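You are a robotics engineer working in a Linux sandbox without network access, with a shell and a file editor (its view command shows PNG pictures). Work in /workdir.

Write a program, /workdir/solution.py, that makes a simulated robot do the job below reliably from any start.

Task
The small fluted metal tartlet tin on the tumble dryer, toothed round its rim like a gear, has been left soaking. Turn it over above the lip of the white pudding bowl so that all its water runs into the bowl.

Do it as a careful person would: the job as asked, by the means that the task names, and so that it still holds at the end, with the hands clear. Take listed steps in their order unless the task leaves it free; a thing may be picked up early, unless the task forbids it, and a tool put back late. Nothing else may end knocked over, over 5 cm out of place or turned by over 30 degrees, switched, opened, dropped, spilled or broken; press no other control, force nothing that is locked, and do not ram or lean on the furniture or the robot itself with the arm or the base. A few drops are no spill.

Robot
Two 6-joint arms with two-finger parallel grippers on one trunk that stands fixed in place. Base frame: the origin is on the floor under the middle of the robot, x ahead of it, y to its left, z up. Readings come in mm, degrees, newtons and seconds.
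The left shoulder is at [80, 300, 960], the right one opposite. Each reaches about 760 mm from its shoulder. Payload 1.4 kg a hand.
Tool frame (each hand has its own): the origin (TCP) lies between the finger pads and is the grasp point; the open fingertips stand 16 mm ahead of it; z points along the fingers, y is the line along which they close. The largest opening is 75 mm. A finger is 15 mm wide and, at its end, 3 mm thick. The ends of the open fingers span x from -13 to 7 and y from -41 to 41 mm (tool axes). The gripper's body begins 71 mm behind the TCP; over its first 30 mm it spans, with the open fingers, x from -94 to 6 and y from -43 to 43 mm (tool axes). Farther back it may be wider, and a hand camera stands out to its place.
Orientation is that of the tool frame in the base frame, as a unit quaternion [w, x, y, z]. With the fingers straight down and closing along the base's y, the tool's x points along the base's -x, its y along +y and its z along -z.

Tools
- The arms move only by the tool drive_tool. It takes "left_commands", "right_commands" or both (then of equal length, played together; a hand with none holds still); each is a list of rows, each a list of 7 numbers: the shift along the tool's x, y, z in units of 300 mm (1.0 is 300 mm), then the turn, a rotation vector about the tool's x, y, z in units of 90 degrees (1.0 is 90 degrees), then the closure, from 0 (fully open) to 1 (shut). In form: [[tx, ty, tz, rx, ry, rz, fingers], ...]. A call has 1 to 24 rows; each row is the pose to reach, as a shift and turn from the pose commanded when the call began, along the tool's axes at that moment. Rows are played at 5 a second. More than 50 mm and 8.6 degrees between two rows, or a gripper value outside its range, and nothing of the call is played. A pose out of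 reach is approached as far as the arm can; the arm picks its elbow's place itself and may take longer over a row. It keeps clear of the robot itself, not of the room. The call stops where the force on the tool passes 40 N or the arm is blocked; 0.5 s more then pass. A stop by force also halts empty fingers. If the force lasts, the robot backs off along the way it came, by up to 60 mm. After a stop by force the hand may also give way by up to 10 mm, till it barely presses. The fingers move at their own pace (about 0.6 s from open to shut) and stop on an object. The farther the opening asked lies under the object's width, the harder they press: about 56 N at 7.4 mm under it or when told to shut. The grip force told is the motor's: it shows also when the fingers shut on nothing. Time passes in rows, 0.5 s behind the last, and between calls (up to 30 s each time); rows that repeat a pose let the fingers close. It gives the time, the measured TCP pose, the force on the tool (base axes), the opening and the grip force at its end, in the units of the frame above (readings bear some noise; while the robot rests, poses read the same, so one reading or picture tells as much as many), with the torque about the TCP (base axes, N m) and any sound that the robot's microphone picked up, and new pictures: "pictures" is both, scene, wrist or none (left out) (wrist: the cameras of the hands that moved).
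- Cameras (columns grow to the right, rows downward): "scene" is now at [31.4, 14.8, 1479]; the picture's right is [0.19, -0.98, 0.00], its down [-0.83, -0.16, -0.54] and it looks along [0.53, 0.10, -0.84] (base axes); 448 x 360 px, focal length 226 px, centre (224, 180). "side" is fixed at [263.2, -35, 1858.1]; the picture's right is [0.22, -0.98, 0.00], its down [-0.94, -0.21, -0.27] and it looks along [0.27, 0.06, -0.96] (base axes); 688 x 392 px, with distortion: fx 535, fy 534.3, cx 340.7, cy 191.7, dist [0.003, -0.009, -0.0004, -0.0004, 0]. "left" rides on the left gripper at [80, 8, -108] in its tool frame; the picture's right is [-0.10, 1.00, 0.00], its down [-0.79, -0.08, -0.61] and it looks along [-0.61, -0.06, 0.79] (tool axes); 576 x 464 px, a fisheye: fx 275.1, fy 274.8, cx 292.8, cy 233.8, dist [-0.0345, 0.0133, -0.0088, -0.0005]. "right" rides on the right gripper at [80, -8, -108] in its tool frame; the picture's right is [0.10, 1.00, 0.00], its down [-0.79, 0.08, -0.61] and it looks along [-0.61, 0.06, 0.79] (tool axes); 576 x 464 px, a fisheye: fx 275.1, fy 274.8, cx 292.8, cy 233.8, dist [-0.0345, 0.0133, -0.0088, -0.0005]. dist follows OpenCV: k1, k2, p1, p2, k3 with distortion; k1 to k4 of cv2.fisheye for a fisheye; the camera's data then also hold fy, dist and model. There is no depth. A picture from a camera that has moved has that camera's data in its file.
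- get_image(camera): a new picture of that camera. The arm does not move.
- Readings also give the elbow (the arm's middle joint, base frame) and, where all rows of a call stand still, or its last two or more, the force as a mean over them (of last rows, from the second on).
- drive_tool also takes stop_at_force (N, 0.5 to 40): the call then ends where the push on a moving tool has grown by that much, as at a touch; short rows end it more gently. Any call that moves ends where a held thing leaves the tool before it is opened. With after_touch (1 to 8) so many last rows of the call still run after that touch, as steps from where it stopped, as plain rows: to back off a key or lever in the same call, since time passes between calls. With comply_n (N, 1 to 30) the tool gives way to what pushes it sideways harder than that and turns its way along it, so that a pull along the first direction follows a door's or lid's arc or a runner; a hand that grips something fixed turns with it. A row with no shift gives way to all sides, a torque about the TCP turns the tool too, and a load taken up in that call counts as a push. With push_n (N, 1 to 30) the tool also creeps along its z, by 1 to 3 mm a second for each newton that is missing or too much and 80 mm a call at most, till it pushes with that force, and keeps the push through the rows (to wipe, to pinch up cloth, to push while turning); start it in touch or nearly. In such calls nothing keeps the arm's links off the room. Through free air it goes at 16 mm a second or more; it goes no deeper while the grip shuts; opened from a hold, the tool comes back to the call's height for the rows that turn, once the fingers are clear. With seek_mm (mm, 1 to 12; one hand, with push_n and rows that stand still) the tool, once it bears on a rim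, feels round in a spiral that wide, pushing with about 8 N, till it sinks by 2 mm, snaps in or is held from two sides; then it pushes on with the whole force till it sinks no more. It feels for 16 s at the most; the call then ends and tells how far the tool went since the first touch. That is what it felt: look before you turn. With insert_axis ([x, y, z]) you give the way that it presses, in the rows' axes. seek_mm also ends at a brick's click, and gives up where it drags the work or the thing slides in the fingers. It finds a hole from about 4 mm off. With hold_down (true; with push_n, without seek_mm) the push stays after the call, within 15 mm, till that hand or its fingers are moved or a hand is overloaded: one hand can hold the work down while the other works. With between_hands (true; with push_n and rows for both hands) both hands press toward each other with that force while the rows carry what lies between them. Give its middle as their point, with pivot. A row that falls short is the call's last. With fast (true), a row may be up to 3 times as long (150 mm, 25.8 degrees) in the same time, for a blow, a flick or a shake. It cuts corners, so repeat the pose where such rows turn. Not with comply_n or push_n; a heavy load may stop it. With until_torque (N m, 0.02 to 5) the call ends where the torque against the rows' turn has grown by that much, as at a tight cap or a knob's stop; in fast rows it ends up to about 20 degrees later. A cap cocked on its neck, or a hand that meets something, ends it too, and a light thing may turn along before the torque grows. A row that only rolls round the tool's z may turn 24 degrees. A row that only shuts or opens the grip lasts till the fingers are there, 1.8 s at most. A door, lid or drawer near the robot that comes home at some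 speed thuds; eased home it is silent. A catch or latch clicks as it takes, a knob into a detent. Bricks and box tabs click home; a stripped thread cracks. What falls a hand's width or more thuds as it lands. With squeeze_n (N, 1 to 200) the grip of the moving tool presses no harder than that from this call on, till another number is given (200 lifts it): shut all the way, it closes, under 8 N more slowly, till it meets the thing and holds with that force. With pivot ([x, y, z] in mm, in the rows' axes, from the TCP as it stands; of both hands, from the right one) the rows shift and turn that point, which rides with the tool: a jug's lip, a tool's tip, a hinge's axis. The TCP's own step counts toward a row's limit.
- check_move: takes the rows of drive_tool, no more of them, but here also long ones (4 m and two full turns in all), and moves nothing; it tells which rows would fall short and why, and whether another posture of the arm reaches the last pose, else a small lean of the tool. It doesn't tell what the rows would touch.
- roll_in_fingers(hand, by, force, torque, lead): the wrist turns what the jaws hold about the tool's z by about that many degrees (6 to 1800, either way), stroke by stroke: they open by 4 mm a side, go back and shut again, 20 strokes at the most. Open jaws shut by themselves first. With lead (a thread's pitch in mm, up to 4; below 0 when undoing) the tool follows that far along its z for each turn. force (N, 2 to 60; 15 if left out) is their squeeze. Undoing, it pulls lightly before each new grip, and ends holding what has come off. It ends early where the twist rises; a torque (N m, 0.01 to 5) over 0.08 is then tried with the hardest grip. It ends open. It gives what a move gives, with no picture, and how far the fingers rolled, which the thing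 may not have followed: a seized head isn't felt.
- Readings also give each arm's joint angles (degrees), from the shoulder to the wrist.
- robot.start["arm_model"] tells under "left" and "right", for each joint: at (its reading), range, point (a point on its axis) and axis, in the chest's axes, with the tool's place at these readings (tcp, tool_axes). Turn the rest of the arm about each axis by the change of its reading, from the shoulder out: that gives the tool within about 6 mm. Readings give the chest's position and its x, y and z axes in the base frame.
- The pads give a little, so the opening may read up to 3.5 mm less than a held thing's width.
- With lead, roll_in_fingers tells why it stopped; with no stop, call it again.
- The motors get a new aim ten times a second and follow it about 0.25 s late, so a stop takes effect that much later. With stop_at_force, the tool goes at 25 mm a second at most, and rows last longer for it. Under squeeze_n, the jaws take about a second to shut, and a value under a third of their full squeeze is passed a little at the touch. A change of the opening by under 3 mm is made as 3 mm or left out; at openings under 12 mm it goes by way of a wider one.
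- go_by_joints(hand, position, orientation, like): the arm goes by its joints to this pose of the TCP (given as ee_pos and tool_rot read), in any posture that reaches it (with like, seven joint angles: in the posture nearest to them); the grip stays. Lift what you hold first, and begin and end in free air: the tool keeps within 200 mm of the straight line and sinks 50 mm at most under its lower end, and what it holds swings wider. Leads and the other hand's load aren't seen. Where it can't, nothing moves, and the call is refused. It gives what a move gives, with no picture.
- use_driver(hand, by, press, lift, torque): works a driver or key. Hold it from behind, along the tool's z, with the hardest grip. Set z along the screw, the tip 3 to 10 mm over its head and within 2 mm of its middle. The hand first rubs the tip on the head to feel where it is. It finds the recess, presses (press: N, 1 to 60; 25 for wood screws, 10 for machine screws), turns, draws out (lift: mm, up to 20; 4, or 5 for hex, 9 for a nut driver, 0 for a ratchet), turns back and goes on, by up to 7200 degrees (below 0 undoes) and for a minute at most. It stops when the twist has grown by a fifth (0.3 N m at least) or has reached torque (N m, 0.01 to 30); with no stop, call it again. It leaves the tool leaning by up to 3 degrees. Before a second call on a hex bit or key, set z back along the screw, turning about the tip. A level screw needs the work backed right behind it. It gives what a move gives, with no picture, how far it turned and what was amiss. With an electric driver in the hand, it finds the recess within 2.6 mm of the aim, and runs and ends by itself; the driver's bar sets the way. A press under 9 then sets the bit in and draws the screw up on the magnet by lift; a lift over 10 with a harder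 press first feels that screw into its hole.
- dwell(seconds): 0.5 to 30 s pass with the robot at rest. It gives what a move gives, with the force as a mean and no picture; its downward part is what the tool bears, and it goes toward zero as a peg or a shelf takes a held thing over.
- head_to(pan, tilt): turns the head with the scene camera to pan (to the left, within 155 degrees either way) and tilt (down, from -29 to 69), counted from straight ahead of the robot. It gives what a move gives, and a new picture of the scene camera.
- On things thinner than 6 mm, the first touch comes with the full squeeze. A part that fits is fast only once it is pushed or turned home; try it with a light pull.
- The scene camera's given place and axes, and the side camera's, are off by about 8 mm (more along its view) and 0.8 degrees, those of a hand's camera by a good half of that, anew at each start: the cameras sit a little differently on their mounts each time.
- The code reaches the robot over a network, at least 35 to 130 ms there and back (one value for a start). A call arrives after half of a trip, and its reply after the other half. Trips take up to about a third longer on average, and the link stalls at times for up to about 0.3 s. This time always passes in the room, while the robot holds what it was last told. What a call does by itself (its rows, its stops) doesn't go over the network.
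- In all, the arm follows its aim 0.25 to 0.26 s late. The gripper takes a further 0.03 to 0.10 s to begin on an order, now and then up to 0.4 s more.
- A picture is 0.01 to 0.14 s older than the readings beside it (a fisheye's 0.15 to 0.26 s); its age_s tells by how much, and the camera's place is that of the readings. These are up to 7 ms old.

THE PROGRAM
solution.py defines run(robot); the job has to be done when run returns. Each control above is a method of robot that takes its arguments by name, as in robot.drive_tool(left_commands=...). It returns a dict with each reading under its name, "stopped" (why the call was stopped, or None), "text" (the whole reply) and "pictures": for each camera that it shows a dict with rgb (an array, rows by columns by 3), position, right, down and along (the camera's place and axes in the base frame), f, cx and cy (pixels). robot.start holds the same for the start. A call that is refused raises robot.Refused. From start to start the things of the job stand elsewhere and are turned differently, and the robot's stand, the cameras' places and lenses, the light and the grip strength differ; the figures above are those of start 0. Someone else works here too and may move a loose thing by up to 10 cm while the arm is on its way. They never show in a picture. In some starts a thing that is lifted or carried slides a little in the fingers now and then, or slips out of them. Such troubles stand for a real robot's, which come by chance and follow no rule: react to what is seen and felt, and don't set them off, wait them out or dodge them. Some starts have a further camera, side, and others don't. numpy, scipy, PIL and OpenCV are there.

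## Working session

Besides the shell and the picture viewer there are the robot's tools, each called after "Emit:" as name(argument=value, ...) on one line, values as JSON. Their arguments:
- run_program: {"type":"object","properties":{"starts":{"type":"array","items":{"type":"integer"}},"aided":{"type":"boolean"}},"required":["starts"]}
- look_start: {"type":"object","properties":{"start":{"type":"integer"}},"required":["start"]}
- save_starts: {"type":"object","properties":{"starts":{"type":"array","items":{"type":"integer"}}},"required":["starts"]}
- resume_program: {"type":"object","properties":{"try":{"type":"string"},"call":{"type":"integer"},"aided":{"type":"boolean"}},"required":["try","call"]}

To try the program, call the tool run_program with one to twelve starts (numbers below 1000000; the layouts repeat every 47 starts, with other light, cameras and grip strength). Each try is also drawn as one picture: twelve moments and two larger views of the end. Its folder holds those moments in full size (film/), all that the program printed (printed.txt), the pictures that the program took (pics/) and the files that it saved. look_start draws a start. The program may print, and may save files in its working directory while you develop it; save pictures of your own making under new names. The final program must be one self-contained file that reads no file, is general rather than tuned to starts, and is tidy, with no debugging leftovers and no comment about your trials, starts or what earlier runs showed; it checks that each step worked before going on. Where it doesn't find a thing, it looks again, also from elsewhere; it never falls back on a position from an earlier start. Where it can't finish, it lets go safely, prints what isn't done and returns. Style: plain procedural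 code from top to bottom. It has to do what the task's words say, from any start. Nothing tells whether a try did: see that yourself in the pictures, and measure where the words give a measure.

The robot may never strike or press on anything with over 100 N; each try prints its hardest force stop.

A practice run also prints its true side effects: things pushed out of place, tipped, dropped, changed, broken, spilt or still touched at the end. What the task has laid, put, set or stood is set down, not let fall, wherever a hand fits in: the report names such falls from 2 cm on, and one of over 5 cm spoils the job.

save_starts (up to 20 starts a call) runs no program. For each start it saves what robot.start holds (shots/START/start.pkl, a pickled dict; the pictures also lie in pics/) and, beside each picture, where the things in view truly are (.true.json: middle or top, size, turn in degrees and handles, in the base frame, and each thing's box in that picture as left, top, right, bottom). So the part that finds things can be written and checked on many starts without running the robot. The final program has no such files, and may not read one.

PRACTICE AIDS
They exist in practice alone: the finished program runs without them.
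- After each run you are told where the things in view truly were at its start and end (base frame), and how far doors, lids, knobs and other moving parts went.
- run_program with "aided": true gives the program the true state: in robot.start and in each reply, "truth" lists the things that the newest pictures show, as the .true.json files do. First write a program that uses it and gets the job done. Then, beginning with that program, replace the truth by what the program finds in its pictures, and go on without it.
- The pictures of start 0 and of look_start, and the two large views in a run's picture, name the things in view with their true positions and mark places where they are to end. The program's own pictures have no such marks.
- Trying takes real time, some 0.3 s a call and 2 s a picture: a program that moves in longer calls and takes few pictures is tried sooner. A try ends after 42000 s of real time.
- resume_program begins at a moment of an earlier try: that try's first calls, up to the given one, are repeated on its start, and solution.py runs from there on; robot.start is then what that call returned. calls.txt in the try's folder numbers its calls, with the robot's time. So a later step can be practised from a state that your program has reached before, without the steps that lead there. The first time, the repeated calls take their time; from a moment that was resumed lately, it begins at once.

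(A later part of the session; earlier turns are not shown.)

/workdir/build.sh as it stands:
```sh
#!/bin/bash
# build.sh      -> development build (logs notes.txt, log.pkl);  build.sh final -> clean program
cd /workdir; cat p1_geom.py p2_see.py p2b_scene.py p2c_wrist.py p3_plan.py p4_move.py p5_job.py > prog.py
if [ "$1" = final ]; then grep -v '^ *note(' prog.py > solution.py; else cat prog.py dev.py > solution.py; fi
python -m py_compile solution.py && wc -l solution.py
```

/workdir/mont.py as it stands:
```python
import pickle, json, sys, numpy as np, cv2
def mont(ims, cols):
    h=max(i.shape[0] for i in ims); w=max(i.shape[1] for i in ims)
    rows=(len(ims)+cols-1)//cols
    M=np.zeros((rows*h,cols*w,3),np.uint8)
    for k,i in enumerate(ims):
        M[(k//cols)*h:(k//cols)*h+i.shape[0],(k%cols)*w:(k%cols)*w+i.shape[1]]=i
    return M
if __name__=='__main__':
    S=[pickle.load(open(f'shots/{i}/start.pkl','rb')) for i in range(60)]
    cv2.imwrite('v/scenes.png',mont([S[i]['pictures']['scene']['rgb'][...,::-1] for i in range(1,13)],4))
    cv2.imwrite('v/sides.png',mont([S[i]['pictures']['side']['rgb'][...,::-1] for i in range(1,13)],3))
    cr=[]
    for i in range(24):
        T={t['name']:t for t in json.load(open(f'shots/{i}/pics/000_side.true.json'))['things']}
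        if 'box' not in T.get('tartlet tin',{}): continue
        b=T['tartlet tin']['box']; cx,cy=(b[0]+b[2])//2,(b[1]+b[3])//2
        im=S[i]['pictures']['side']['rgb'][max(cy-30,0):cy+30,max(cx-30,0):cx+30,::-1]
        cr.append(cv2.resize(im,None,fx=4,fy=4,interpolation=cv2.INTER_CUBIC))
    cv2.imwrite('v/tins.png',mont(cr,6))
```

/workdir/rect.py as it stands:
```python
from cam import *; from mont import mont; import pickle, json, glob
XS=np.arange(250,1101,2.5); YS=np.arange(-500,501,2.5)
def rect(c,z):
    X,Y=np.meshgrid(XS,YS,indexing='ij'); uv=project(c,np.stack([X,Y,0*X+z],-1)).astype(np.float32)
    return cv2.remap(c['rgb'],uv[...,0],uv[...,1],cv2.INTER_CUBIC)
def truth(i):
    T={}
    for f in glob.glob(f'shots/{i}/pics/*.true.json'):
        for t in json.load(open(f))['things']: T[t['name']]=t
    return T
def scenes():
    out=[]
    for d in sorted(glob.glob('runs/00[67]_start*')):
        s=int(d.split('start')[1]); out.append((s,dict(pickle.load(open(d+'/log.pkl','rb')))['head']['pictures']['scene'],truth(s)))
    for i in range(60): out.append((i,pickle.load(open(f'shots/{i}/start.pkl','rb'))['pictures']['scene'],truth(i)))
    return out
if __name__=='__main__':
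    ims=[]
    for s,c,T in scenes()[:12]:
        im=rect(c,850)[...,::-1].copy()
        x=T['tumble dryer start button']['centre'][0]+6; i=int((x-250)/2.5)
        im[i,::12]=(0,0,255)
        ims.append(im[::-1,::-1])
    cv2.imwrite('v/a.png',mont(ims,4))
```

```bash
cd /workdir && ./build.sh final && cmp solution.py old5/solution_final_050.py; cat ends.py; cat sm.py
```

```text
1003 solution.py
# enlarged last pictures (side if any, else scene) round the bowl: python ends.py 034
for f in ('p1_geom','p2_see'): exec(open(f+'.py').read())
import pickle,glob,sys,json
from mont import mont
from rect import truth
from PIL import Image
ims=[]
for d in sorted(sum((glob.glob('runs/'+a+'*') for a in sys.argv[1:]),[])):
    n=int(d.split('start')[1]); T=truth(n%47); b=np.array(T['pudding bowl']['centre'])
    fs=sorted(glob.glob(d+'/pics/*_side.png')); fs=fs[-1:] if len(fs) and not fs[-1].endswith('000_side.png') else sorted(glob.glob(d+'/pics/*_scene.png'))[-1:]
    cam=json.load(open(fs[0][:-4]+'.json')); cam={k:(np.array(v) if isinstance(v,list) else v) for k,v in cam.items()}
    rgb=np.array(Image.open(fs[0]).convert('RGB'))
    p=project(cam,b[None]+[-20,40,0])[0]; s=300/(330*cam['f']/np.linalg.norm(b-cam['position']))
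    im=cv2.warpAffine(rgb,np.array([[s,0,160-s*p[0]],[0,s,130-s*p[1]]]),(320,260),flags=cv2.INTER_CUBIC)
    cv2.putText(im,str(n),(4,16),0,0.6,(255,0,0),2); ims.append(im[...,::-1])
cv2.imwrite('v/m.png',mont(ims,4))
# one-line summary per run: python sm.py 019
import pickle,sys,glob,numpy as np
from lib0 import *
for d in sorted(glob.glob('runs/'+sys.argv[1]+'*')):
    N=[l.split(None,1) for l in open(d+'/notes.txt') if ' ' in l]; out=[]; last=None
    for t,l in N:
        w=l.split(); nums=l.replace('[',' ').replace(']',' ').split()
        if w[0]=='grip': out.append(f"@{t} G{w[1]}")
        if w[0]=='hold':
            v=np.array([float(x) for x in (nums[1],nums[2],nums[4],nums[5])])
            if last is None or np.any(abs(v-last)>[3,2.5,4,0.25]): out.append("h(%.0f,%.0f,t%.0f,%.1f)"%tuple(v)); last=v
        if w[0]=='grip': last=None
        if w[0]=='tilt': out.append('T%.0f'%float(w[1]))
        if w[0]=='down': out.append('D'+nums[-1])
        if w[0]=='see' and float(w[-1])<0.7: out.append('LOW:'+w[1]+w[-1])
        if w[0] in('STOPPED','TEXT'): out.append(f'@{t} '+l.strip()[-60:])
    print(d[5:],' '.join(out))
```

Emit:
run_program(starts=[235,236,237,238,239,240,241,242,243,244,245,246])

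```text
start 235: the program ran to its end; ended at 109 s after 83 calls; force stops 0; side effects: none; picture: runs/050_start235/film.png
truly, at the start (base frame, mm): tartlet tin middle [557.0, 162.0, 863.0], turned 11.0 degrees; pudding bowl middle [554.0, 2.0, 880.0], turned 164.0 degrees; washing machine start button middle [414.0, 295.0, 760.0], slid to -0.0 (shut 0.0, open 2.0); tumble dryer start button middle [394.0, -335.0, 760.0], slid to -0.0 (shut 0.0, open 2.0); tumble dryer power button middle [394.0, -230.0, 760.0], slid to -0.0 (shut 0.0, open 2.0); washing machine power button middle [414.0, 400.0, 760.0], slid to -0.0 (shut 0.0, open 2.0); tumble dryer water tank middle [468.0, 108.0, 768.0], slid to 0.0 (shut 0.0, open 200.0); tumble dryer program dial middle [386.0, -75.0, 776.0], turned to -0.0 degrees (shut 0.0, open 315.0); washing machine program dial middle [406.0, 555.0, 776.0], turned to -0.0 degrees (shut 0.0, open 315.0); sock middle [669.0, 398.0, 855.0], its own corners (two of the hem, then the upper outer ends) [[526.0, 527.0, 859.0], [603.0, 336.0, 852.0], [850.0, 313.0, 853.0], [849.0, 393.0, 855.0]], the middle of its top edge [621.0, 418.0, 852.0], 100% lying open; egg cup middle [720.0, 150.0, 877.0], turned -180.0 degrees
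truly, at the end (base frame, mm): tartlet tin middle [562.0, 162.0, 863.0], turned 8.0 degrees; pudding bowl middle [554.0, 2.0, 880.0], turned 164.0 degrees; tumble dryer start button middle [394.0, -335.0, 760.0], slid to -0.0 (shut 0.0, open 2.0); washing machine program dial middle [406.0, 555.0, 776.0], turned to -0.0 degrees (shut 0.0, open 315.0); tumble dryer power button middle [394.0, -230.0, 760.0], slid to -0.0 (shut 0.0, open 2.0); sock middle [669.0, 398.0, 855.0], its own corners (two of the hem, then the upper outer ends) [[526.0, 527.0, 859.0], [603.0, 336.0, 852.0], [850.0, 313.0, 853.0], [849.0, 393.0, 855.0]], the middle of its top edge [621.0, 418.0, 852.0], 100% lying open; tumble dryer water tank middle [468.0, 108.0, 768.0], slid to 0.0 (shut 0.0, open 200.0); tumble dryer program dial middle [386.0, -75.0, 776.0], turned to -0.0 degrees (shut 0.0, open 315.0); sock middle [669.0, 668.0, 855.0], its own corners (two of the hem, then the upper outer ends) [[526.0, 797.0, 859.0], [603.0, 606.0, 852.0], [850.0, 583.0, 853.0], [849.0, 663.0, 855.0]], the middle of its top edge [621.0, 688.0, 852.0], 100% lying open
truly, parts that move: washing machine start button slides from 0 (shut) to 2 (open) mm: -0 at the start, -0 to -0 on the way, -0 at the end; tumble dryer start button slides from 0 (shut) to 2 (open) mm: -0 at the start, -0 to -0 on the way, -0 at the end; tumble dryer power button slides from 0 (shut) to 2 (open) mm: -0 at the start, -0 to -0 on the way, -0 at the end; washing machine power button slides from 0 (shut) to 2 (open) mm: -0 at the start, -0 to -0 on the way, -0 at the end; tumble dryer water tank slides from 0 (shut) to 200 (open) mm: 0 at the start, 0 to 0 on the way, 0 at the end; tumble dryer program dial turns from 0 (shut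) to 315 (open) degrees: -0 at the start, -0 to -0 on the way, -0 at the end; washing machine program dial turns from 0 (shut) to 315 (open) degrees: -0 at the start, -0 to -0 on the way, -0 at the end
Done: the water is in the bowl, and the empty tin stands on the dryer.

start 236: the program ran to its end; ended at 167 s after 124 calls; force stops 0; side effects: none; picture: runs/050_start236/film.png
truly, at the start (base frame, mm): tartlet tin middle [391.0, 120.0, 863.0], turned 174.0 degrees; pudding bowl middle [539.0, -125.0, 880.0], turned -12.0 degrees; tumble dryer start button middle [344.0, -285.0, 760.0], slid to -0.0 (shut 0.0, open 2.0); washing machine start button middle [364.0, 345.0, 760.0], slid to -0.0 (shut 0.0, open 2.0); tumble dryer power button middle [344.0, -180.0, 760.0], slid to -0.0 (shut 0.0, open 2.0); tumble dryer water tank middle [418.0, 158.0, 768.0], slid to 0.0 (shut 0.0, open 200.0); washing machine power button middle [364.0, 450.0, 760.0], slid to -0.0 (shut 0.0, open 2.0); egg cup middle [582.0, 150.0, 877.0], turned -180.0 degrees; sock middle [619.0, 448.0, 855.0], its own corners (two of the hem, then the upper outer ends) [[476.0, 577.0, 859.0], [553.0, 386.0, 852.0], [800.0, 363.0, 853.0], [799.0, 443.0, 855.0]], the middle of its top edge [571.0, 468.0, 852.0], 100% lying open; tumble dryer program dial middle [336.0, -25.0, 776.0], turned to -0.0 degrees (shut 0.0, open 315.0); washing machine program dial middle [356.0, 605.0, 776.0], turned to -0.0 degrees (shut 0.0, open 315.0)
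truly, at the end (base frame, mm): tartlet tin middle [405.0, 124.0, 863.0], turned -174.0 degrees; pudding bowl middle [539.0, -125.0, 880.0], turned -12.0 degrees; washing machine power button middle [364.0, 450.0, 760.0], slid to -0.0 (shut 0.0, open 2.0); washing machine start button middle [364.0, 345.0, 760.0], slid to -0.0 (shut 0.0, open 2.0); sock middle [619.0, 448.0, 855.0], its own corners (two of the hem, then the upper outer ends) [[476.0, 577.0, 859.0], [553.0, 386.0, 852.0], [800.0, 363.0, 853.0], [799.0, 443.0, 855.0]], the middle of its top edge [571.0, 468.0, 852.0], 100% lying open; washing machine program dial middle [356.0, 605.0, 776.0], turned to -0.0 degrees (shut 0.0, open 315.0); egg cup middle [582.0, 150.0, 877.0], turned -180.0 degrees; tumble dryer water tank middle [418.0, 158.0, 768.0], slid to 0.0 (shut 0.0, open 200.0); sock middle [619.0, 718.0, 855.0], its own corners (two of the hem, then the upper outer ends) [[476.0, 847.0, 859.0], [553.0, 656.0, 852.0], [800.0, 633.0, 853.0], [799.0, 713.0, 855.0]], the middle of its top edge [571.0, 738.0, 852.0], 100% lying open
truly, parts that move: tumble dryer start button slides from 0 (shut) to 2 (open) mm: -0 at the start, -0 to -0 on the way, -0 at the end; washing machine start button slides from 0 (shut) to 2 (open) mm: -0 at the start, -0 to -0 on the way, -0 at the end; tumble dryer power button slides from 0 (shut) to 2 (open) mm: -0 at the start, -0 to -0 on the way, -0 at the end; tumble dryer water tank slides from 0 (shut) to 200 (open) mm: 0 at the start, 0 to 0 on the way, 0 at the end; washing machine power button slides from 0 (shut) to 2 (open) mm: -0 at the start, -0 to -0 on the way, -0 at the end; tumble dryer program dial turns from 0 (shut) to 315 (open) degrees: -0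 at the start, -0 to -0 on the way, -0 at the end; washing machine program dial turns from 0 (shut) to 315 (open) degrees: -0 at the start, -0 to -0 on the way, -0 at the end; tumble dryer door turns from 0 (shut) to 130 (open) degrees: 0 at the start, 0 to 0 on the way, 0 at the end
Done: the water is in the bowl, and the empty tin stands on the dryer.

start 237: the program ran to its end; ended at 144 s after 107 calls; force stops 0; side effects: none; picture: runs/050_start237/film.png
truly, at the start (base frame, mm): tartlet tin middle [699.0, 111.0, 863.0], turned -90.0 degrees; pudding bowl middle [628.0, -83.0, 880.0], turned -10.0 degrees; tumble dryer start button middle [394.0, -335.0, 760.0], slid to -0.0 (shut 0.0, open 2.0); washing machine start button middle [414.0, 295.0, 760.0], slid to -0.0 (shut 0.0, open 2.0); tumble dryer power button middle [394.0, -230.0, 760.0], slid to -0.0 (shut 0.0, open 2.0); washing machine power button middle [414.0, 400.0, 760.0], slid to -0.0 (shut 0.0, open 2.0); tumble dryer water tank middle [468.0, 108.0, 768.0], slid to 0.0 (shut 0.0, open 200.0); tumble dryer program dial middle [386.0, -75.0, 776.0], turned to -0.0 degrees (shut 0.0, open 315.0); washing machine program dial middle [406.0, 555.0, 776.0], turned to -0.0 degrees (shut 0.0, open 315.0); sock middle [669.0, 398.0, 855.0], its own corners (two of the hem, then the upper outer ends) [[526.0, 527.0, 859.0], [603.0, 336.0, 852.0], [850.0, 313.0, 853.0], [849.0, 393.0, 855.0]], the middle of its top edge [621.0, 418.0, 852.0], 100% lying open
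truly, at the end (base frame, mm): tartlet tin middle [706.0, 110.0, 863.0], turned -114.0 degrees; pudding bowl middle [628.0, -83.0, 880.0], turned -10.0 degrees; tumble dryer start button middle [394.0, -335.0, 760.0], slid to -0.0 (shut 0.0, open 2.0); washing machine program dial middle [406.0, 555.0, 776.0], turned to -0.0 degrees (shut 0.0, open 315.0); sock middle [669.0, 398.0, 855.0], its own corners (two of the hem, then the upper outer ends) [[526.0, 527.0, 859.0], [603.0, 336.0, 852.0], [850.0, 313.0, 853.0], [849.0, 393.0, 855.0]], the middle of its top edge [621.0, 418.0, 852.0], 100% lying open; tumble dryer power button middle [394.0, -230.0, 760.0], slid to -0.0 (shut 0.0, open 2.0); tumble dryer water tank middle [468.0, 108.0, 768.0], slid to 0.0 (shut 0.0, open 200.0); tumble dryer program dial middle [386.0, -75.0, 776.0], turned to -0.0 degrees (shut 0.0, open 315.0); sock middle [669.0, 668.0, 855.0], its own corners (two of the hem, then the upper outer ends) [[526.0, 797.0, 859.0], [603.0, 606.0, 852.0], [850.0, 583.0, 853.0], [849.0, 663.0, 855.0]], the middle of its top edge [621.0, 688.0, 852.0], 100% lying open
truly, parts that move: tumble dryer start button slides from 0 (shut) to 2 (open) mm: -0 at the start, -0 to -0 on the way, -0 at the end; washing machine start button slides from 0 (shut) to 2 (open) mm: -0 at the start, -0 to -0 on the way, -0 at the end; tumble dryer power button slides from 0 (shut) to 2 (open) mm: -0 at the start, -0 to -0 on the way, -0 at the end; washing machine power button slides from 0 (shut) to 2 (open) mm: -0 at the start, -0 to -0 on the way, -0 at the end; tumble dryer water tank slides from 0 (shut) to 200 (open) mm: 0 at the start, 0 to 0 on the way, 0 at the end; tumble dryer program dial turns from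 0 (shut) to 315 (open) degrees: -0 at the start, -0 to -0 on the way, -0 at the end; washing machine program dial turns from 0 (shut) to 315 (open) degrees: -0 at the start, -0 to -0 on the way, -0 at the end; washing machine soap drawer slides from 0 (shut) to 200 (open) mm: 0 at the start, 0 to 0 on the way, 0 at the end
Done: the water is in the bowl, and the empty tin stands on the dryer.

start 238: the program ran to its end; ended at 142 s after 100 calls; force stops 0; side effects: none; picture: runs/050_start238/film.png
truly, at the start (base frame, mm): tartlet tin middle [501.0, 51.0, 863.0], turned -84.0 degrees; pudding bowl middle [634.0, -288.0, 880.0], turned 165.0 degrees; washing machine start button middle [364.0, 295.0, 760.0], slid to -0.0 (shut 0.0, open 2.0); tumble dryer start button middle [344.0, -335.0, 760.0], slid to -0.0 (shut 0.0, open 2.0); tumble dryer power button middle [344.0, -230.0, 760.0], slid to -0.0 (shut 0.0, open 2.0); washing machine power button middle [364.0, 400.0, 760.0], slid to -0.0 (shut 0.0, open 2.0); tumble dryer water tank middle [418.0, 108.0, 768.0], slid to 0.0 (shut 0.0, open 200.0); sock middle [619.0, 398.0, 855.0], its own corners (two of the hem, then the upper outer ends) [[476.0, 527.0, 859.0], [553.0, 336.0, 852.0], [800.0, 313.0, 853.0], [799.0, 393.0, 855.0]], the middle of its top edge [571.0, 418.0, 852.0], 100% lying open; tumble dryer program dial middle [336.0, -75.0, 776.0], turned to -0.0 degrees (shut 0.0, open 315.0); washing machine program dial middle [356.0, 555.0, 776.0], turned to -0.0 degrees (shut 0.0, open 315.0); egg cup middle [742.0, 100.0, 877.0], turned -180.0 degrees; sock middle [619.0, 668.0, 855.0], its own corners (two of the hem, then the upper outer ends) [[476.0, 797.0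, 859.0], [553.0, 606.0, 852.0], [800.0, 583.0, 853.0], [799.0, 663.0, 855.0]], the middle of its top edge [571.0, 688.0, 852.0], 100% lying open
truly, at the end (base frame, mm): tartlet tin middle [506.0, 52.0, 863.0], turned -89.0 degrees; pudding bowl middle [634.0, -288.0, 880.0], turned 165.0 degrees; sock middle [619.0, 398.0, 855.0], its own corners (two of the hem, then the upper outer ends) [[476.0, 527.0, 859.0], [553.0, 336.0, 852.0], [800.0, 313.0, 853.0], [799.0, 393.0, 855.0]], the middle of its top edge [571.0, 418.0, 852.0], 100% lying open; washing machine program dial middle [356.0, 555.0, 776.0], turned to -0.0 degrees (shut 0.0, open 315.0); sock middle [619.0, 668.0, 855.0], its own corners (two of the hem, then the upper outer ends) [[476.0, 797.0, 859.0], [553.0, 606.0, 852.0], [800.0, 583.0, 853.0], [799.0, 663.0, 855.0]], the middle of its top edge [571.0, 688.0, 852.0], 100% lying open; tumble dryer water tank middle [418.0, 108.0, 768.0], slid to 0.0 (shut 0.0, open 200.0); tumble dryer program dial middle [336.0, -75.0, 776.0], turned to -0.0 degrees (shut 0.0, open 315.0)
truly, parts that move: washing machine start button slides from 0 (shut) to 2 (open) mm: -0 at the start, -0 to -0 on the way, -0 at the end; tumble dryer start button slides from 0 (shut) to 2 (open) mm: -0 at the start, -0 to -0 on the way, -0 at the end; tumble dryer power button slides from 0 (shut) to 2 (open) mm: -0 at the start, -0 to -0 on the way, -0 at the end; washing machine power button slides from 0 (shut) to 2 (open) mm: -0 at the start, -0 to -0 on the way, -0 at the end; tumble dryer water tank slides from 0 (shut) to 200 (open) mm: 0 at the start, 0 to 0 on the way, 0 at the end; tumble dryer program dial turns from 0 (shut) to 315 (open) degrees: -0 at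 the start, -0 to -0 on the way, -0 at the end; washing machine program dial turns from 0 (shut) to 315 (open) degrees: -0 at the start, -0 to -0 on the way, -0 at the end
Done: the water is in the bowl, and the empty tin stands on the dryer.

start 239: the program ran to its end; ended at 193 s after 134 calls; force stops 0; side effects: none; picture: runs/050_start239/film.png
truly, at the start (base frame, mm): tartlet tin middle [529.0, 101.0, 863.0], turned 104.0 degrees; pudding bowl middle [595.0, -151.0, 880.0], turned 51.0 degrees; washing machine start button middle [414.0, 295.0, 760.0], slid to -0.0 (shut 0.0, open 2.0); tumble dryer start button middle [394.0, -335.0, 760.0], slid to -0.0 (shut 0.0, open 2.0); tumble dryer power button middle [394.0, -230.0, 760.0], slid to -0.0 (shut 0.0, open 2.0); washing machine power button middle [414.0, 400.0, 760.0], slid to -0.0 (shut 0.0, open 2.0); tumble dryer water tank middle [468.0, 108.0, 768.0], slid to 0.0 (shut 0.0, open 200.0); tumble dryer program dial middle [386.0, -75.0, 776.0], turned to -0.0 degrees (shut 0.0, open 315.0); washing machine program dial middle [406.0, 555.0, 776.0], turned to -0.0 degrees (shut 0.0, open 315.0); sock middle [669.0, 398.0, 855.0], its own corners (two of the hem, then the upper outer ends) [[526.0, 527.0, 859.0], [603.0, 336.0, 852.0], [850.0, 313.0, 853.0], [849.0, 393.0, 855.0]], the middle of its top edge [621.0, 418.0, 852.0], 100% lying open; egg cup middle [720.0, 49.0, 877.0], turned -180.0 degrees
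truly, at the end (base frame, mm): tartlet tin middle [533.0, 109.0, 863.0], turned 123.0 degrees; pudding bowl middle [595.0, -151.0, 880.0], turned 51.0 degrees; washing machine power button middle [414.0, 400.0, 760.0], slid to -0.0 (shut 0.0, open 2.0); washing machine start button middle [414.0, 295.0, 760.0], slid to -0.0 (shut 0.0, open 2.0); tumble dryer start button middle [394.0, -335.0, 760.0], slid to -0.0 (shut 0.0, open 2.0); washing machine program dial middle [406.0, 555.0, 776.0], turned to -0.0 degrees (shut 0.0, open 315.0); sock middle [669.0, 398.0, 855.0], its own corners (two of the hem, then the upper outer ends) [[526.0, 527.0, 859.0], [603.0, 336.0, 852.0], [850.0, 313.0, 853.0], [849.0, 393.0, 855.0]], the middle of its top edge [621.0, 418.0, 852.0], 100% lying open; tumble dryer power button middle [394.0, -230.0, 760.0], slid to -0.0 (shut 0.0, open 2.0); tumble dryer water tank middle [468.0, 108.0, 768.0], slid to 0.0 (shut 0.0, open 200.0); sock middle [669.0, 668.0, 855.0], its own corners (two of the hem, then the upper outer ends) [[526.0, 797.0, 859.0], [603.0, 606.0, 852.0], [850.0, 583.0, 853.0], [849.0, 663.0, 855.0]], the middle of its top edge [621.0, 688.0, 852.0], 100% lying open; tumble dryer program dial middle [386.0, -75.0, 776.0], turned to -0.0 degrees (shut 0.0, open 315.0); washing machine soap drawer middle [497.0, 736.0, 770.0], slid to 0.0 (shut 0.0, open 200.0)
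truly, parts that move: washing machine start button slides from 0 (shut) to 2 (open) mm: -0 at the start, -0 to -0 on the way, -0 at the end; tumble dryer start button slides from 0 (shut) to 2 (open) mm: -0 at the start, -0 to -0 on the way, -0 at the end; tumble dryer power button slides from 0 (shut) to 2 (open) mm: -0 at the start, -0 to -0 on the way, -0 at the end; washing machine power button slides from 0 (shut) to 2 (open) mm: -0 at the start, -0 to -0 on the way, -0 at the end; tumble dryer water tank slides from 0 (shut) to 200 (open) mm: 0 at the start, 0 to 0 on the way, 0 at the end; tumble dryer program dial turns from 0 (shut) to 315 (open) degrees: -0 at the start, -0 to -0 on the way, -0 at the end; washing machine program dial turns from 0 (shut) to 315 (open) degrees: -0 at the start, -0 to -0 on the way, -0 at the end; washing machine soap drawer slides from 0 (shut) to 200 (open) mm: 0 at the start, 0 to 0 on the way, 0 at the end
Done: the water is in the bowl, and the empty tin stands on the dryer.

start 240: the program ran to its end; ended at 265 s after 211 calls; force stops 0; side effects: none; picture: runs/050_start240/film.png
truly, at the start (base frame, mm): tartlet tin middle [559.0, 59.0, 863.0], turned 8.0 degrees; pudding bowl middle [773.0, -77.0, 880.0], turned -84.0 degrees; tumble dryer start button middle [444.0, -235.0, 760.0], slid to -0.0 (shut 0.0, open 2.0); washing machine start button middle [464.0, 395.0, 760.0], slid to -0.0 (shut 0.0, open 2.0); tumble dryer water tank middle [518.0, 208.0, 768.0], slid to 0.0 (shut 0.0, open 200.0); tumble dryer power button middle [444.0, -130.0, 760.0], slid to -0.0 (shut 0.0, open 2.0); washing machine power button middle [464.0, 500.0, 760.0], slid to -0.0 (shut 0.0, open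 2.0); tumble dryer program dial middle [436.0, 25.0, 776.0], turned to -0.0 degrees (shut 0.0, open 315.0); washing machine program dial middle [456.0, 655.0, 776.0], turned to -0.0 degrees (shut 0.0, open 315.0); sock middle [719.0, 498.0, 855.0], its own corners (two of the hem, then the upper outer ends) [[576.0, 627.0, 859.0], [653.0, 436.0, 852.0], [900.0, 413.0, 853.0], [899.0, 493.0, 855.0]], the middle of its top edge [671.0, 518.0, 852.0], 100% lying open; egg cup middle [823.0, 200.0, 877.0], turned -180.0 degrees
truly, at the end (base frame, mm): tartlet tin middle [521.0, -149.0, 863.0], turned -1.0 degrees; pudding bowl middle [773.0, -77.0, 880.0], turned -84.0 degrees; tumble dryer start button middle [444.0, -235.0, 760.0], slid to -0.0 (shut 0.0, open 2.0); tumble dryer water tank middle [518.0, 208.0, 768.0], slid to 0.0 (shut 0.0, open 200.0); washing machine program dial middle [456.0, 655.0, 776.0], turned to -0.0 degrees (shut 0.0, open 315.0); sock middle [719.0, 498.0, 855.0], its own corners (two of the hem, then the upper outer ends) [[576.0, 627.0, 859.0], [653.0, 436.0, 852.0], [900.0, 413.0, 853.0], [899.0, 493.0, 855.0]], the middle of its top edge [671.0, 518.0, 852.0], 100% lying open; tumble dryer power button middle [444.0, -130.0, 760.0], slid to -0.0 (shut 0.0, open 2.0)
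truly, parts that move: tumble dryer start button slides from 0 (shut) to 2 (open) mm: -0 at the start, -0 to -0 on the way, -0 at the end; washing machine start button slides from 0 (shut) to 2 (open) mm: -0 at the start, -0 to -0 on the way, -0 at the end; tumble dryer water tank slides from 0 (shut) to 200 (open) mm: 0 at the start, 0 to 0 on the way, 0 at the end; tumble dryer power button slides from 0 (shut) to 2 (open) mm: -0 at the start, -0 to -0 on the way, -0 at the end; washing machine power button slides from 0 (shut) to 2 (open) mm: -0 at the start, -0 to -0 on the way, -0 at the end; tumble dryer program dial turns from 0 (shut) to 315 (open) degrees: -0 at the start, -0 to -0 on the way, -0 at the end; washing machine program dial turns from 0 (shut) to 315 (open) degrees: -0 at the start, -0 to -0 on the way, -0 at the end; tumble dryer door turns from 0 (shut) to 130 (open) degrees: 0 at the start, 0 to 0 on the way, 0 at the end
Trouble: the tin isn't where it was seen
Trouble: the tin has slid to the fingertips
Done: the water is in the bowl, and the empty tin stands on the dryer.

start 241: the program ran to its end; ended at 140 s after 104 calls; force stops 0; side effects: none; picture: runs/050_start241/film.png
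truly, at the start (base frame, mm): tartlet tin middle [391.0, -83.0, 863.0], turned -33.0 degrees; pudding bowl middle [578.0, -240.0, 880.0], turned -119.0 degrees; tumble dryer start button middle [344.0, -285.0, 760.0], slid to -0.0 (shut 0.0, open 2.0); washing machine start button middle [364.0, 345.0, 760.0], slid to -0.0 (shut 0.0, open 2.0); tumble dryer power button middle [344.0, -180.0, 760.0], slid to -0.0 (shut 0.0, open 2.0); tumble dryer water tank middle [418.0, 158.0, 768.0], slid to 0.0 (shut 0.0, open 200.0); washing machine power button middle [364.0, 450.0, 760.0], slid to -0.0 (shut 0.0, open 2.0); sock middle [619.0, 448.0, 855.0], its own corners (two of the hem, then the upper outer ends) [[476.0, 577.0, 859.0], [553.0, 386.0, 852.0], [800.0, 363.0, 853.0], [799.0, 443.0, 855.0]], the middle of its top edge [571.0, 468.0, 852.0], 100% lying open; tumble dryer program dial middle [336.0, -25.0, 776.0], turned to -0.0 degrees (shut 0.0, open 315.0); washing machine program dial middle [356.0, 605.0, 776.0], turned to -0.0 degrees (shut 0.0, open 315.0); egg cup middle [670.0, 7.0, 877.0], turned -180.0 degrees
truly, at the end (base frame, mm): tartlet tin middle [408.0, -80.0, 863.0], turned -36.0 degrees; pudding bowl middle [578.0, -240.0, 880.0], turned -119.0 degrees; washing machine power button middle [364.0, 450.0, 760.0], slid to -0.0 (shut 0.0, open 2.0); washing machine start button middle [364.0, 345.0, 760.0], slid to -0.0 (shut 0.0, open 2.0); sock middle [619.0, 448.0, 855.0], its own corners (two of the hem, then the upper outer ends) [[476.0, 577.0, 859.0], [553.0, 386.0, 852.0], [800.0, 363.0, 853.0], [799.0, 443.0, 855.0]], the middle of its top edge [571.0, 468.0, 852.0], 100% lying open; washing machine program dial middle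 [356.0, 605.0, 776.0], turned to -0.0 degrees (shut 0.0, open 315.0); tumble dryer water tank middle [418.0, 158.0, 768.0], slid to 0.0 (shut 0.0, open 200.0); sock middle [619.0, 718.0, 855.0], its own corners (two of the hem, then the upper outer ends) [[476.0, 847.0, 859.0], [553.0, 656.0, 852.0], [800.0, 633.0, 853.0], [799.0, 713.0, 855.0]], the middle of its top edge [571.0, 738.0, 852.0], 100% lying open
truly, parts that move: tumble dryer start button slides from 0 (shut) to 2 (open) mm: -0 at the start, -0 to -0 on the way, -0 at the end; washing machine start button slides from 0 (shut) to 2 (open) mm: -0 at the start, -0 to -0 on the way, -0 at the end; tumble dryer power button slides from 0 (shut) to 2 (open) mm: -0 at the start, -0 to -0 on the way, -0 at the end; tumble dryer water tank slides from 0 (shut) to 200 (open) mm: 0 at the start, 0 to 0 on the way, 0 at the end; washing machine power button slides from 0 (shut) to 2 (open) mm: -0 at the start, -0 to -0 on the way, -0 at the end; tumble dryer program dial turns from 0 (shut) to 315 (open) degrees: -0 at the start, -0 to -0 on the way, -0 at the end; washing machine program dial turns from 0 (shut) to 315 (open) degrees: -0 at the start, -0 to -0 on the way, -0 at the end; tumble dryer door turns from 0 (shut) to 130 (open) degrees: 0 at the start, 0 to 0 on the way, 0 at the end
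Done: the water is in the bowl, and the empty tin stands on the dryer.

start 242: the program ran to its end; ended at 124 s after 90 calls; force stops 0; side effects: none; picture: runs/050_start242/film.png
truly, at the start (base frame, mm): tartlet tin middle [504.0, 84.0, 863.0], turned 178.0 degrees; pudding bowl middle [506.0, -116.0, 880.0], turned 31.0 degrees; tumble dryer start button middle [394.0, -285.0, 760.0], slid to -0.0 (shut 0.0, open 2.0); washing machine start button middle [414.0, 345.0, 760.0], slid to -0.0 (shut 0.0, open 2.0); tumble dryer power button middle [394.0, -180.0, 760.0], slid to -0.0 (shut 0.0, open 2.0); washing machine power button middle [414.0, 450.0, 760.0], slid to -0.0 (shut 0.0, open 2.0); tumble dryer water tank middle [468.0, 158.0, 768.0], slid to 0.0 (shut 0.0, open 200.0); tumble dryer program dial middle [386.0, -25.0, 776.0], turned to -0.0 degrees (shut 0.0, open 315.0); sock middle [669.0, 448.0, 855.0], its own corners (two of the hem, then the upper outer ends) [[526.0, 577.0, 859.0], [603.0, 386.0, 852.0], [850.0, 363.0, 853.0], [849.0, 443.0, 855.0]], the middle of its top edge [621.0, 468.0, 852.0], 100% lying open; washing machine program dial middle [406.0, 605.0, 776.0], turned to -0.0 degrees (shut 0.0, open 315.0); egg cup middle [815.0, 150.0, 877.0], turned -180.0 degrees
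truly, at the end (base frame, mm): tartlet tin middle [509.0, 82.0, 863.0], turned 169.0 degrees; pudding bowl middle [506.0, -116.0, 880.0], turned 31.0 degrees; tumble dryer start button middle [394.0, -285.0, 760.0], slid to -0.0 (shut 0.0, open 2.0); washing machine program dial middle [406.0, 605.0, 776.0], turned to -0.0 degrees (shut 0.0, open 315.0); sock middle [669.0, 448.0, 855.0], its own corners (two of the hem, then the upper outer ends) [[526.0, 577.0, 859.0], [603.0, 386.0, 852.0], [850.0, 363.0, 853.0], [849.0, 443.0, 855.0]], the middle of its top edge [621.0, 468.0, 852.0], 100% lying open; tumble dryer power button middle [394.0, -180.0, 760.0], slid to -0.0 (shut 0.0, open 2.0); tumble dryer water tank middle [468.0, 158.0, 768.0], slid to 0.0 (shut 0.0, open 200.0)
truly, parts that move: tumble dryer start button slides from 0 (shut) to 2 (open) mm: -0 at the start, -0 to -0 on the way, -0 at the end; washing machine start button slides from 0 (shut) to 2 (open) mm: -0 at the start, -0 to -0 on the way, -0 at the end; tumble dryer power button slides from 0 (shut) to 2 (open) mm: -0 at the start, -0 to -0 on the way, -0 at the end; washing machine power button slides from 0 (shut) to 2 (open) mm: -0 at the start, -0 to -0 on the way, -0 at the end; tumble dryer water tank slides from 0 (shut) to 200 (open) mm: 0 at the start, 0 to 0 on the way, 0 at the end; tumble dryer program dial turns from 0 (shut) to 315 (open) degrees: -0 at the start, -0 to -0 on the way, -0 at the end; washing machine program dial turns from 0 (shut) to 315 (open) degrees: -0 at the start, -0 to -0 on the way, -0 at the end
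Done: the water is in the bowl, and the empty tin stands on the dryer.

start 243: the program ran to its end; ended at 167 s after 123 calls; force stops 0; side effects: none; picture: runs/050_start243/film.png
truly, at the start (base frame, mm): tartlet tin middle [489.0, 124.0, 863.0], turned -69.0 degrees; pudding bowl middle [608.0, -205.0, 880.0], turned 71.0 degrees; washing machine start button middle [414.0, 295.0, 760.0], slid to -0.0 (shut 0.0, open 2.0); tumble dryer start button middle [394.0, -335.0, 760.0], slid to -0.0 (shut 0.0, open 2.0); tumble dryer power button middle [394.0, -230.0, 760.0], slid to -0.0 (shut 0.0, open 2.0); washing machine power button middle [414.0, 400.0, 760.0], slid to -0.0 (shut 0.0, open 2.0); tumble dryer water tank middle [468.0, 108.0, 768.0], slid to 0.0 (shut 0.0, open 200.0); tumble dryer program dial middle [386.0, -75.0, 776.0], turned to -0.0 degrees (shut 0.0, open 315.0); washing machine program dial middle [406.0, 555.0, 776.0], turned to -0.0 degrees (shut 0.0, open 315.0); sock middle [669.0, 398.0, 855.0], its own corners (two of the hem, then the upper outer ends) [[526.0, 527.0, 859.0], [603.0, 336.0, 852.0], [850.0, 313.0, 853.0], [849.0, 393.0, 855.0]], the middle of its top edge [621.0, 418.0, 852.0], 100% lying open; egg cup middle [720.0, 196.0, 877.0], turned -180.0 degrees
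truly, at the end (base frame, mm): tartlet tin middle [496.0, 126.0, 863.0], turned -52.0 degrees; pudding bowl middle [608.0, -205.0, 880.0], turned 71.0 degrees; washing machine power button middle [414.0, 400.0, 760.0], slid to -0.0 (shut 0.0, open 2.0); tumble dryer start button middle [394.0, -335.0, 760.0], slid to -0.0 (shut 0.0, open 2.0); washing machine start button middle [414.0, 295.0, 760.0], slid to -0.0 (shut 0.0, open 2.0); washing machine program dial middle [406.0, 555.0, 776.0], turned to -0.0 degrees (shut 0.0, open 315.0); tumble dryer power button middle [394.0, -230.0, 760.0], slid to -0.0 (shut 0.0, open 2.0); sock middle [669.0, 398.0, 855.0], its own corners (two of the hem, then the upper outer ends) [[526.0, 527.0, 859.0], [603.0, 336.0, 852.0], [850.0, 313.0, 853.0], [849.0, 393.0, 855.0]], the middle of its top edge [621.0, 418.0, 852.0], 100% lying open; tumble dryer water tank middle [468.0, 108.0, 768.0], slid to 0.0 (shut 0.0, open 200.0); egg cup middle [720.0, 196.0, 877.0], turned -180.0 degrees; tumble dryer program dial middle [386.0, -75.0, 776.0], turned to -0.0 degrees (shut 0.0, open 315.0); sock middle [669.0, 668.0, 855.0], its own corners (two of the hem, then the upper outer ends) [[526.0, 797.0, 859.0], [603.0, 606.0, 852.0], [850.0, 583.0, 853.0], [849.0, 663.0, 855.0]], the middle of its top edge [621.0, 688.0, 852.0], 100% lying open
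truly, parts that move: washing machine start button slides from 0 (shut) to 2 (open) mm: -0 at the start, -0 to -0 on the way, -0 at the end; tumble dryer start button slides from 0 (shut) to 2 (open) mm: -0 at the start, -0 to -0 on the way, -0 at the end; tumble dryer power button slides from 0 (shut) to 2 (open) mm: -0 at the start, -0 to -0 on the way, -0 at the end; washing machine power button slides from 0 (shut) to 2 (open) mm: -0 at the start, -0 to -0 on the way, -0 at the end; tumble dryer water tank slides from 0 (shut) to 200 (open) mm: 0 at the start, 0 to 0 on the way, 0 at the end; tumble dryer program dial turns from 0 (shut) to 315 (open) degrees: -0 at the start, -0 to -0 on the way, -0 at the end; washing machine program dial turns from 0 (shut) to 315 (open) degrees: -0 at the start, -0 to -0 on the way, -0 at the end
Done: the water is in the bowl, and the empty tin stands on the dryer.

start 244: the program ran to its end; ended at 239 s after 175 calls; force stops 0; side effects: none; picture: runs/050_start244/film.png
truly, at the start (base frame, mm): tartlet tin middle [715.0, 84.0, 863.0], turned 160.0 degrees; pudding bowl middle [784.0, -85.0, 880.0], turned -70.0 degrees; tumble dryer start button middle [344.0, -285.0, 760.0], slid to -0.0 (shut 0.0, open 2.0); washing machine start button middle [364.0, 345.0, 760.0], slid to -0.0 (shut 0.0, open 2.0); tumble dryer power button middle [344.0, -180.0, 760.0], slid to -0.0 (shut 0.0, open 2.0); tumble dryer water tank middle [418.0, 158.0, 768.0], slid to 0.0 (shut 0.0, open 200.0); washing machine power button middle [364.0, 450.0, 760.0], slid to -0.0 (shut 0.0, open 2.0); sock middle [619.0, 448.0, 855.0], its own corners (two of the hem, then the upper outer ends) [[476.0, 577.0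, 859.0], [553.0, 386.0, 852.0], [800.0, 363.0, 853.0], [799.0, 443.0, 855.0]], the middle of its top edge [571.0, 468.0, 852.0], 100% lying open; tumble dryer program dial middle [336.0, -25.0, 776.0], turned to -0.0 degrees (shut 0.0, open 315.0); washing machine program dial middle [356.0, 605.0, 776.0], turned to -0.0 degrees (shut 0.0, open 315.0)
truly, at the end (base frame, mm): tartlet tin middle [421.0, 80.0, 863.0], turned 107.0 degrees; pudding bowl middle [784.0, -85.0, 880.0], turned -70.0 degrees; sock middle [619.0, 448.0, 855.0], its own corners (two of the hem, then the upper outer ends) [[476.0, 577.0, 859.0], [553.0, 386.0, 852.0], [800.0, 363.0, 853.0], [799.0, 443.0, 855.0]], the middle of its top edge [571.0, 468.0, 852.0], 100% lying open; washing machine program dial middle [356.0, 605.0, 776.0], turned to -0.0 degrees (shut 0.0, open 315.0); tumble dryer water tank middle [418.0, 158.0, 768.0], slid to 0.0 (shut 0.0, open 200.0); sock middle [619.0, 718.0, 855.0], its own corners (two of the hem, then the upper outer ends) [[476.0, 847.0, 859.0], [553.0, 656.0, 852.0], [800.0, 633.0, 853.0], [799.0, 713.0, 855.0]], the middle of its top edge [571.0, 738.0, 852.0], 100% lying open
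truly, parts that move: tumble dryer start button slides from 0 (shut) to 2 (open) mm: -0 at the start, -0 to -0 on the way, -0 at the end; washing machine start button slides from 0 (shut) to 2 (open) mm: -0 at the start, -0 to -0 on the way, -0 at the end; tumble dryer power button slides from 0 (shut) to 2 (open) mm: -0 at the start, -0 to -0 on the way, -0 at the end; tumble dryer water tank slides from 0 (shut) to 200 (open) mm: 0 at the start, 0 to 0 on the way, 0 at the end; washing machine power button slides from 0 (shut) to 2 (open) mm: -0 at the start, -0 to -0 on the way, -0 at the end; tumble dryer program dial turns from 0 (shut) to 315 (open) degrees: -0 at the start, -0 to -0 on the way, -0 at the end; washing machine program dial turns from 0 (shut) to 315 (open) degrees: -0 at the start, -0 to -0 on the way, -0 at the end; tumble dryer door turns from 0 (shut) to 130 (open) degrees: 0 at the start, 0 to 0 on the way, 0 at the end
Done: the water is in the bowl, and the empty tin stands on the dryer.

start 245: the program ran to its end; ended at 141 s after 102 calls; force stops 0; side effects: none; picture: runs/050_start245/film.png
truly, at the start (base frame, mm): tartlet tin middle [632.0, 83.0, 863.0], turned -32.0 degrees; pudding bowl middle [733.0, -151.0, 880.0], turned 37.0 degrees; washing machine start button middle [314.0, 345.0, 760.0], slid to -0.0 (shut 0.0, open 2.0); tumble dryer water tank middle [368.0, 158.0, 768.0], slid to 0.0 (shut 0.0, open 200.0); washing machine power button middle [314.0, 450.0, 760.0], slid to -0.0 (shut 0.0, open 2.0); sock middle [569.0, 448.0, 855.0], its own corners (two of the hem, then the upper outer ends) [[426.0, 577.0, 859.0], [503.0, 386.0, 852.0], [750.0, 363.0, 853.0], [749.0, 443.0, 855.0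]], the middle of its top edge [521.0, 468.0, 852.0], 100% lying open; tumble dryer program dial middle [286.0, -25.0, 776.0], turned to -0.0 degrees (shut 0.0, open 315.0); washing machine program dial middle [306.0, 605.0, 776.0], turned to -0.0 degrees (shut 0.0, open 315.0); egg cup middle [812.0, 150.0, 877.0], turned -180.0 degrees
truly, at the end (base frame, mm): tartlet tin middle [628.0, 69.0, 863.0], turned -22.0 degrees; pudding bowl middle [733.0, -151.0, 880.0], turned 37.0 degrees; sock middle [569.0, 448.0, 855.0], its own corners (two of the hem, then the upper outer ends) [[426.0, 577.0, 859.0], [503.0, 386.0, 852.0], [750.0, 363.0, 853.0], [749.0, 443.0, 855.0]], the middle of its top edge [521.0, 468.0, 852.0], 100% lying open; washing machine program dial middle [306.0, 605.0, 776.0], turned to -0.0 degrees (shut 0.0, open 315.0); tumble dryer water tank middle [368.0, 158.0, 768.0], slid to 0.0 (shut 0.0, open 200.0); sock middle [569.0, 718.0, 855.0], its own corners (two of the hem, then the upper outer ends) [[426.0, 847.0, 859.0], [503.0, 656.0, 852.0], [750.0, 633.0, 853.0], [749.0, 713.0, 855.0]], the middle of its top edge [521.0, 738.0, 852.0], 100% lying open
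truly, parts that move: washing machine start button slides from 0 (shut) to 2 (open) mm: -0 at the start, -0 to -0 on the way, -0 at the end; tumble dryer water tank slides from 0 (shut) to 200 (open) mm: 0 at the start, 0 to 0 on the way, 0 at the end; washing machine power button slides from 0 (shut) to 2 (open) mm: -0 at the start, -0 to -0 on the way, -0 at the end; tumble dryer program dial turns from 0 (shut) to 315 (open) degrees: -0 at the start, -0 to -0 on the way, -0 at the end; washing machine program dial turns from 0 (shut) to 315 (open) degrees: -0 at the start, -0 to -0 on the way, -0 at the end
Done: the water is in the bowl, and the empty tin stands on the dryer.

start 246: the program ran to its end; ended at 141 s after 103 calls; force stops 0; side effects: none; picture: runs/050_start246/film.png
truly, at the start (base frame, mm): tartlet tin middle [440.0, 33.0, 863.0], turned -137.0 degrees; pudding bowl middle [477.0, -213.0, 880.0], turned -10.0 degrees; washing machine start button middle [364.0, 295.0, 760.0], slid to -0.0 (shut 0.0, open 2.0); tumble dryer start button middle [344.0, -335.0, 760.0], slid to -0.0 (shut 0.0, open 2.0); tumble dryer power button middle [344.0, -230.0, 760.0], slid to -0.0 (shut 0.0, open 2.0); washing machine power button middle [364.0, 400.0, 760.0], slid to -0.0 (shut 0.0, open 2.0); tumble dryer water tank middle [418.0, 108.0, 768.0], slid to 0.0 (shut 0.0, open 200.0); sock middle [619.0, 398.0, 855.0], its own corners (two of the hem, then the upper outer ends) [[476.0, 527.0, 859.0], [553.0, 336.0, 852.0], [800.0, 313.0, 853.0], [799.0, 393.0, 855.0]], the middle of its top edge [571.0, 418.0, 852.0], 100% lying open; tumble dryer program dial middle [336.0, -75.0, 776.0], turned to -0.0 degrees (shut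 0.0, open 315.0); washing machine program dial middle [356.0, 555.0, 776.0], turned to -0.0 degrees (shut 0.0, open 315.0); egg cup middle [731.0, 100.0, 877.0], turned -180.0 degrees; sock middle [619.0, 668.0, 855.0], its own corners (two of the hem, then the upper outer ends) [[476.0, 797.0, 859.0], [553.0, 606.0, 852.0], [800.0, 583.0, 853.0], [799.0, 663.0, 855.0]], the middle of its top edge [571.0, 688.0, 852.0], 100% lying open
truly, at the end (base frame, mm): tartlet tin middle [447.0, 37.0, 863.0], turned -145.0 degrees; pudding bowl middle [477.0, -213.0, 880.0], turned -10.0 degrees; washing machine power button middle [364.0, 400.0, 760.0], slid to -0.0 (shut 0.0, open 2.0); tumble dryer start button middle [344.0, -335.0, 760.0], slid to -0.0 (shut 0.0, open 2.0); sock middle [619.0, 398.0, 855.0], its own corners (two of the hem, then the upper outer ends) [[476.0, 527.0, 859.0], [553.0, 336.0, 852.0], [800.0, 313.0, 853.0], [799.0, 393.0, 855.0]], the middle of its top edge [571.0, 418.0, 852.0], 100% lying open; washing machine program dial middle [356.0, 555.0, 776.0], turned to -0.0 degrees (shut 0.0, open 315.0); sock middle [619.0, 668.0, 855.0], its own corners (two of the hem, then the upper outer ends) [[476.0, 797.0, 859.0], [553.0, 606.0, 852.0], [800.0, 583.0, 853.0], [799.0, 663.0, 855.0]], the middle of its top edge [571.0, 688.0, 852.0], 100% lying open; tumble dryer water tank middle [418.0, 108.0, 768.0], slid to 0.0 (shut 0.0, open 200.0); tumble dryer program dial middle [336.0, -75.0, 776.0], turned to -0.0 degrees (shut 0.0, open 315.0); washing machine soap drawer middle [447.0, 736.0, 770.0], slid to 0.0 (shut 0.0, open 200.0)
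truly, parts that move: washing machine start button slides from 0 (shut) to 2 (open) mm: -0 at the start, -0 to -0 on the way, -0 at the end; tumble dryer start button slides from 0 (shut) to 2 (open) mm: -0 at the start, -0 to -0 on the way, -0 at the end; tumble dryer power button slides from 0 (shut) to 2 (open) mm: -0 at the start, -0 to -0 on the way, -0 at the end; washing machine power button slides from 0 (shut) to 2 (open) mm: -0 at the start, -0 to -0 on the way, -0 at the end; tumble dryer water tank slides from 0 (shut) to 200 (open) mm: 0 at the start, 0 to 0 on the way, 0 at the end; tumble dryer program dial turns from 0 (shut) to 315 (open) degrees: -0 at the start, -0 to -0 on the way, -0 at the end; washing machine program dial turns from 0 (shut) to 315 (open) degrees: -0 at the start, -0 to -0 on the way, -0 at the end; washing machine soap drawer slides from 0 (shut) to 200 (open) mm: 0 at the start, 0 to 0 on the way, 0 at the end
Done: the water is in the bowl, and the empty tin stands on the dryer.
```

```bash
cd /workdir; python ends.py 050
```

```text
(no output)
```

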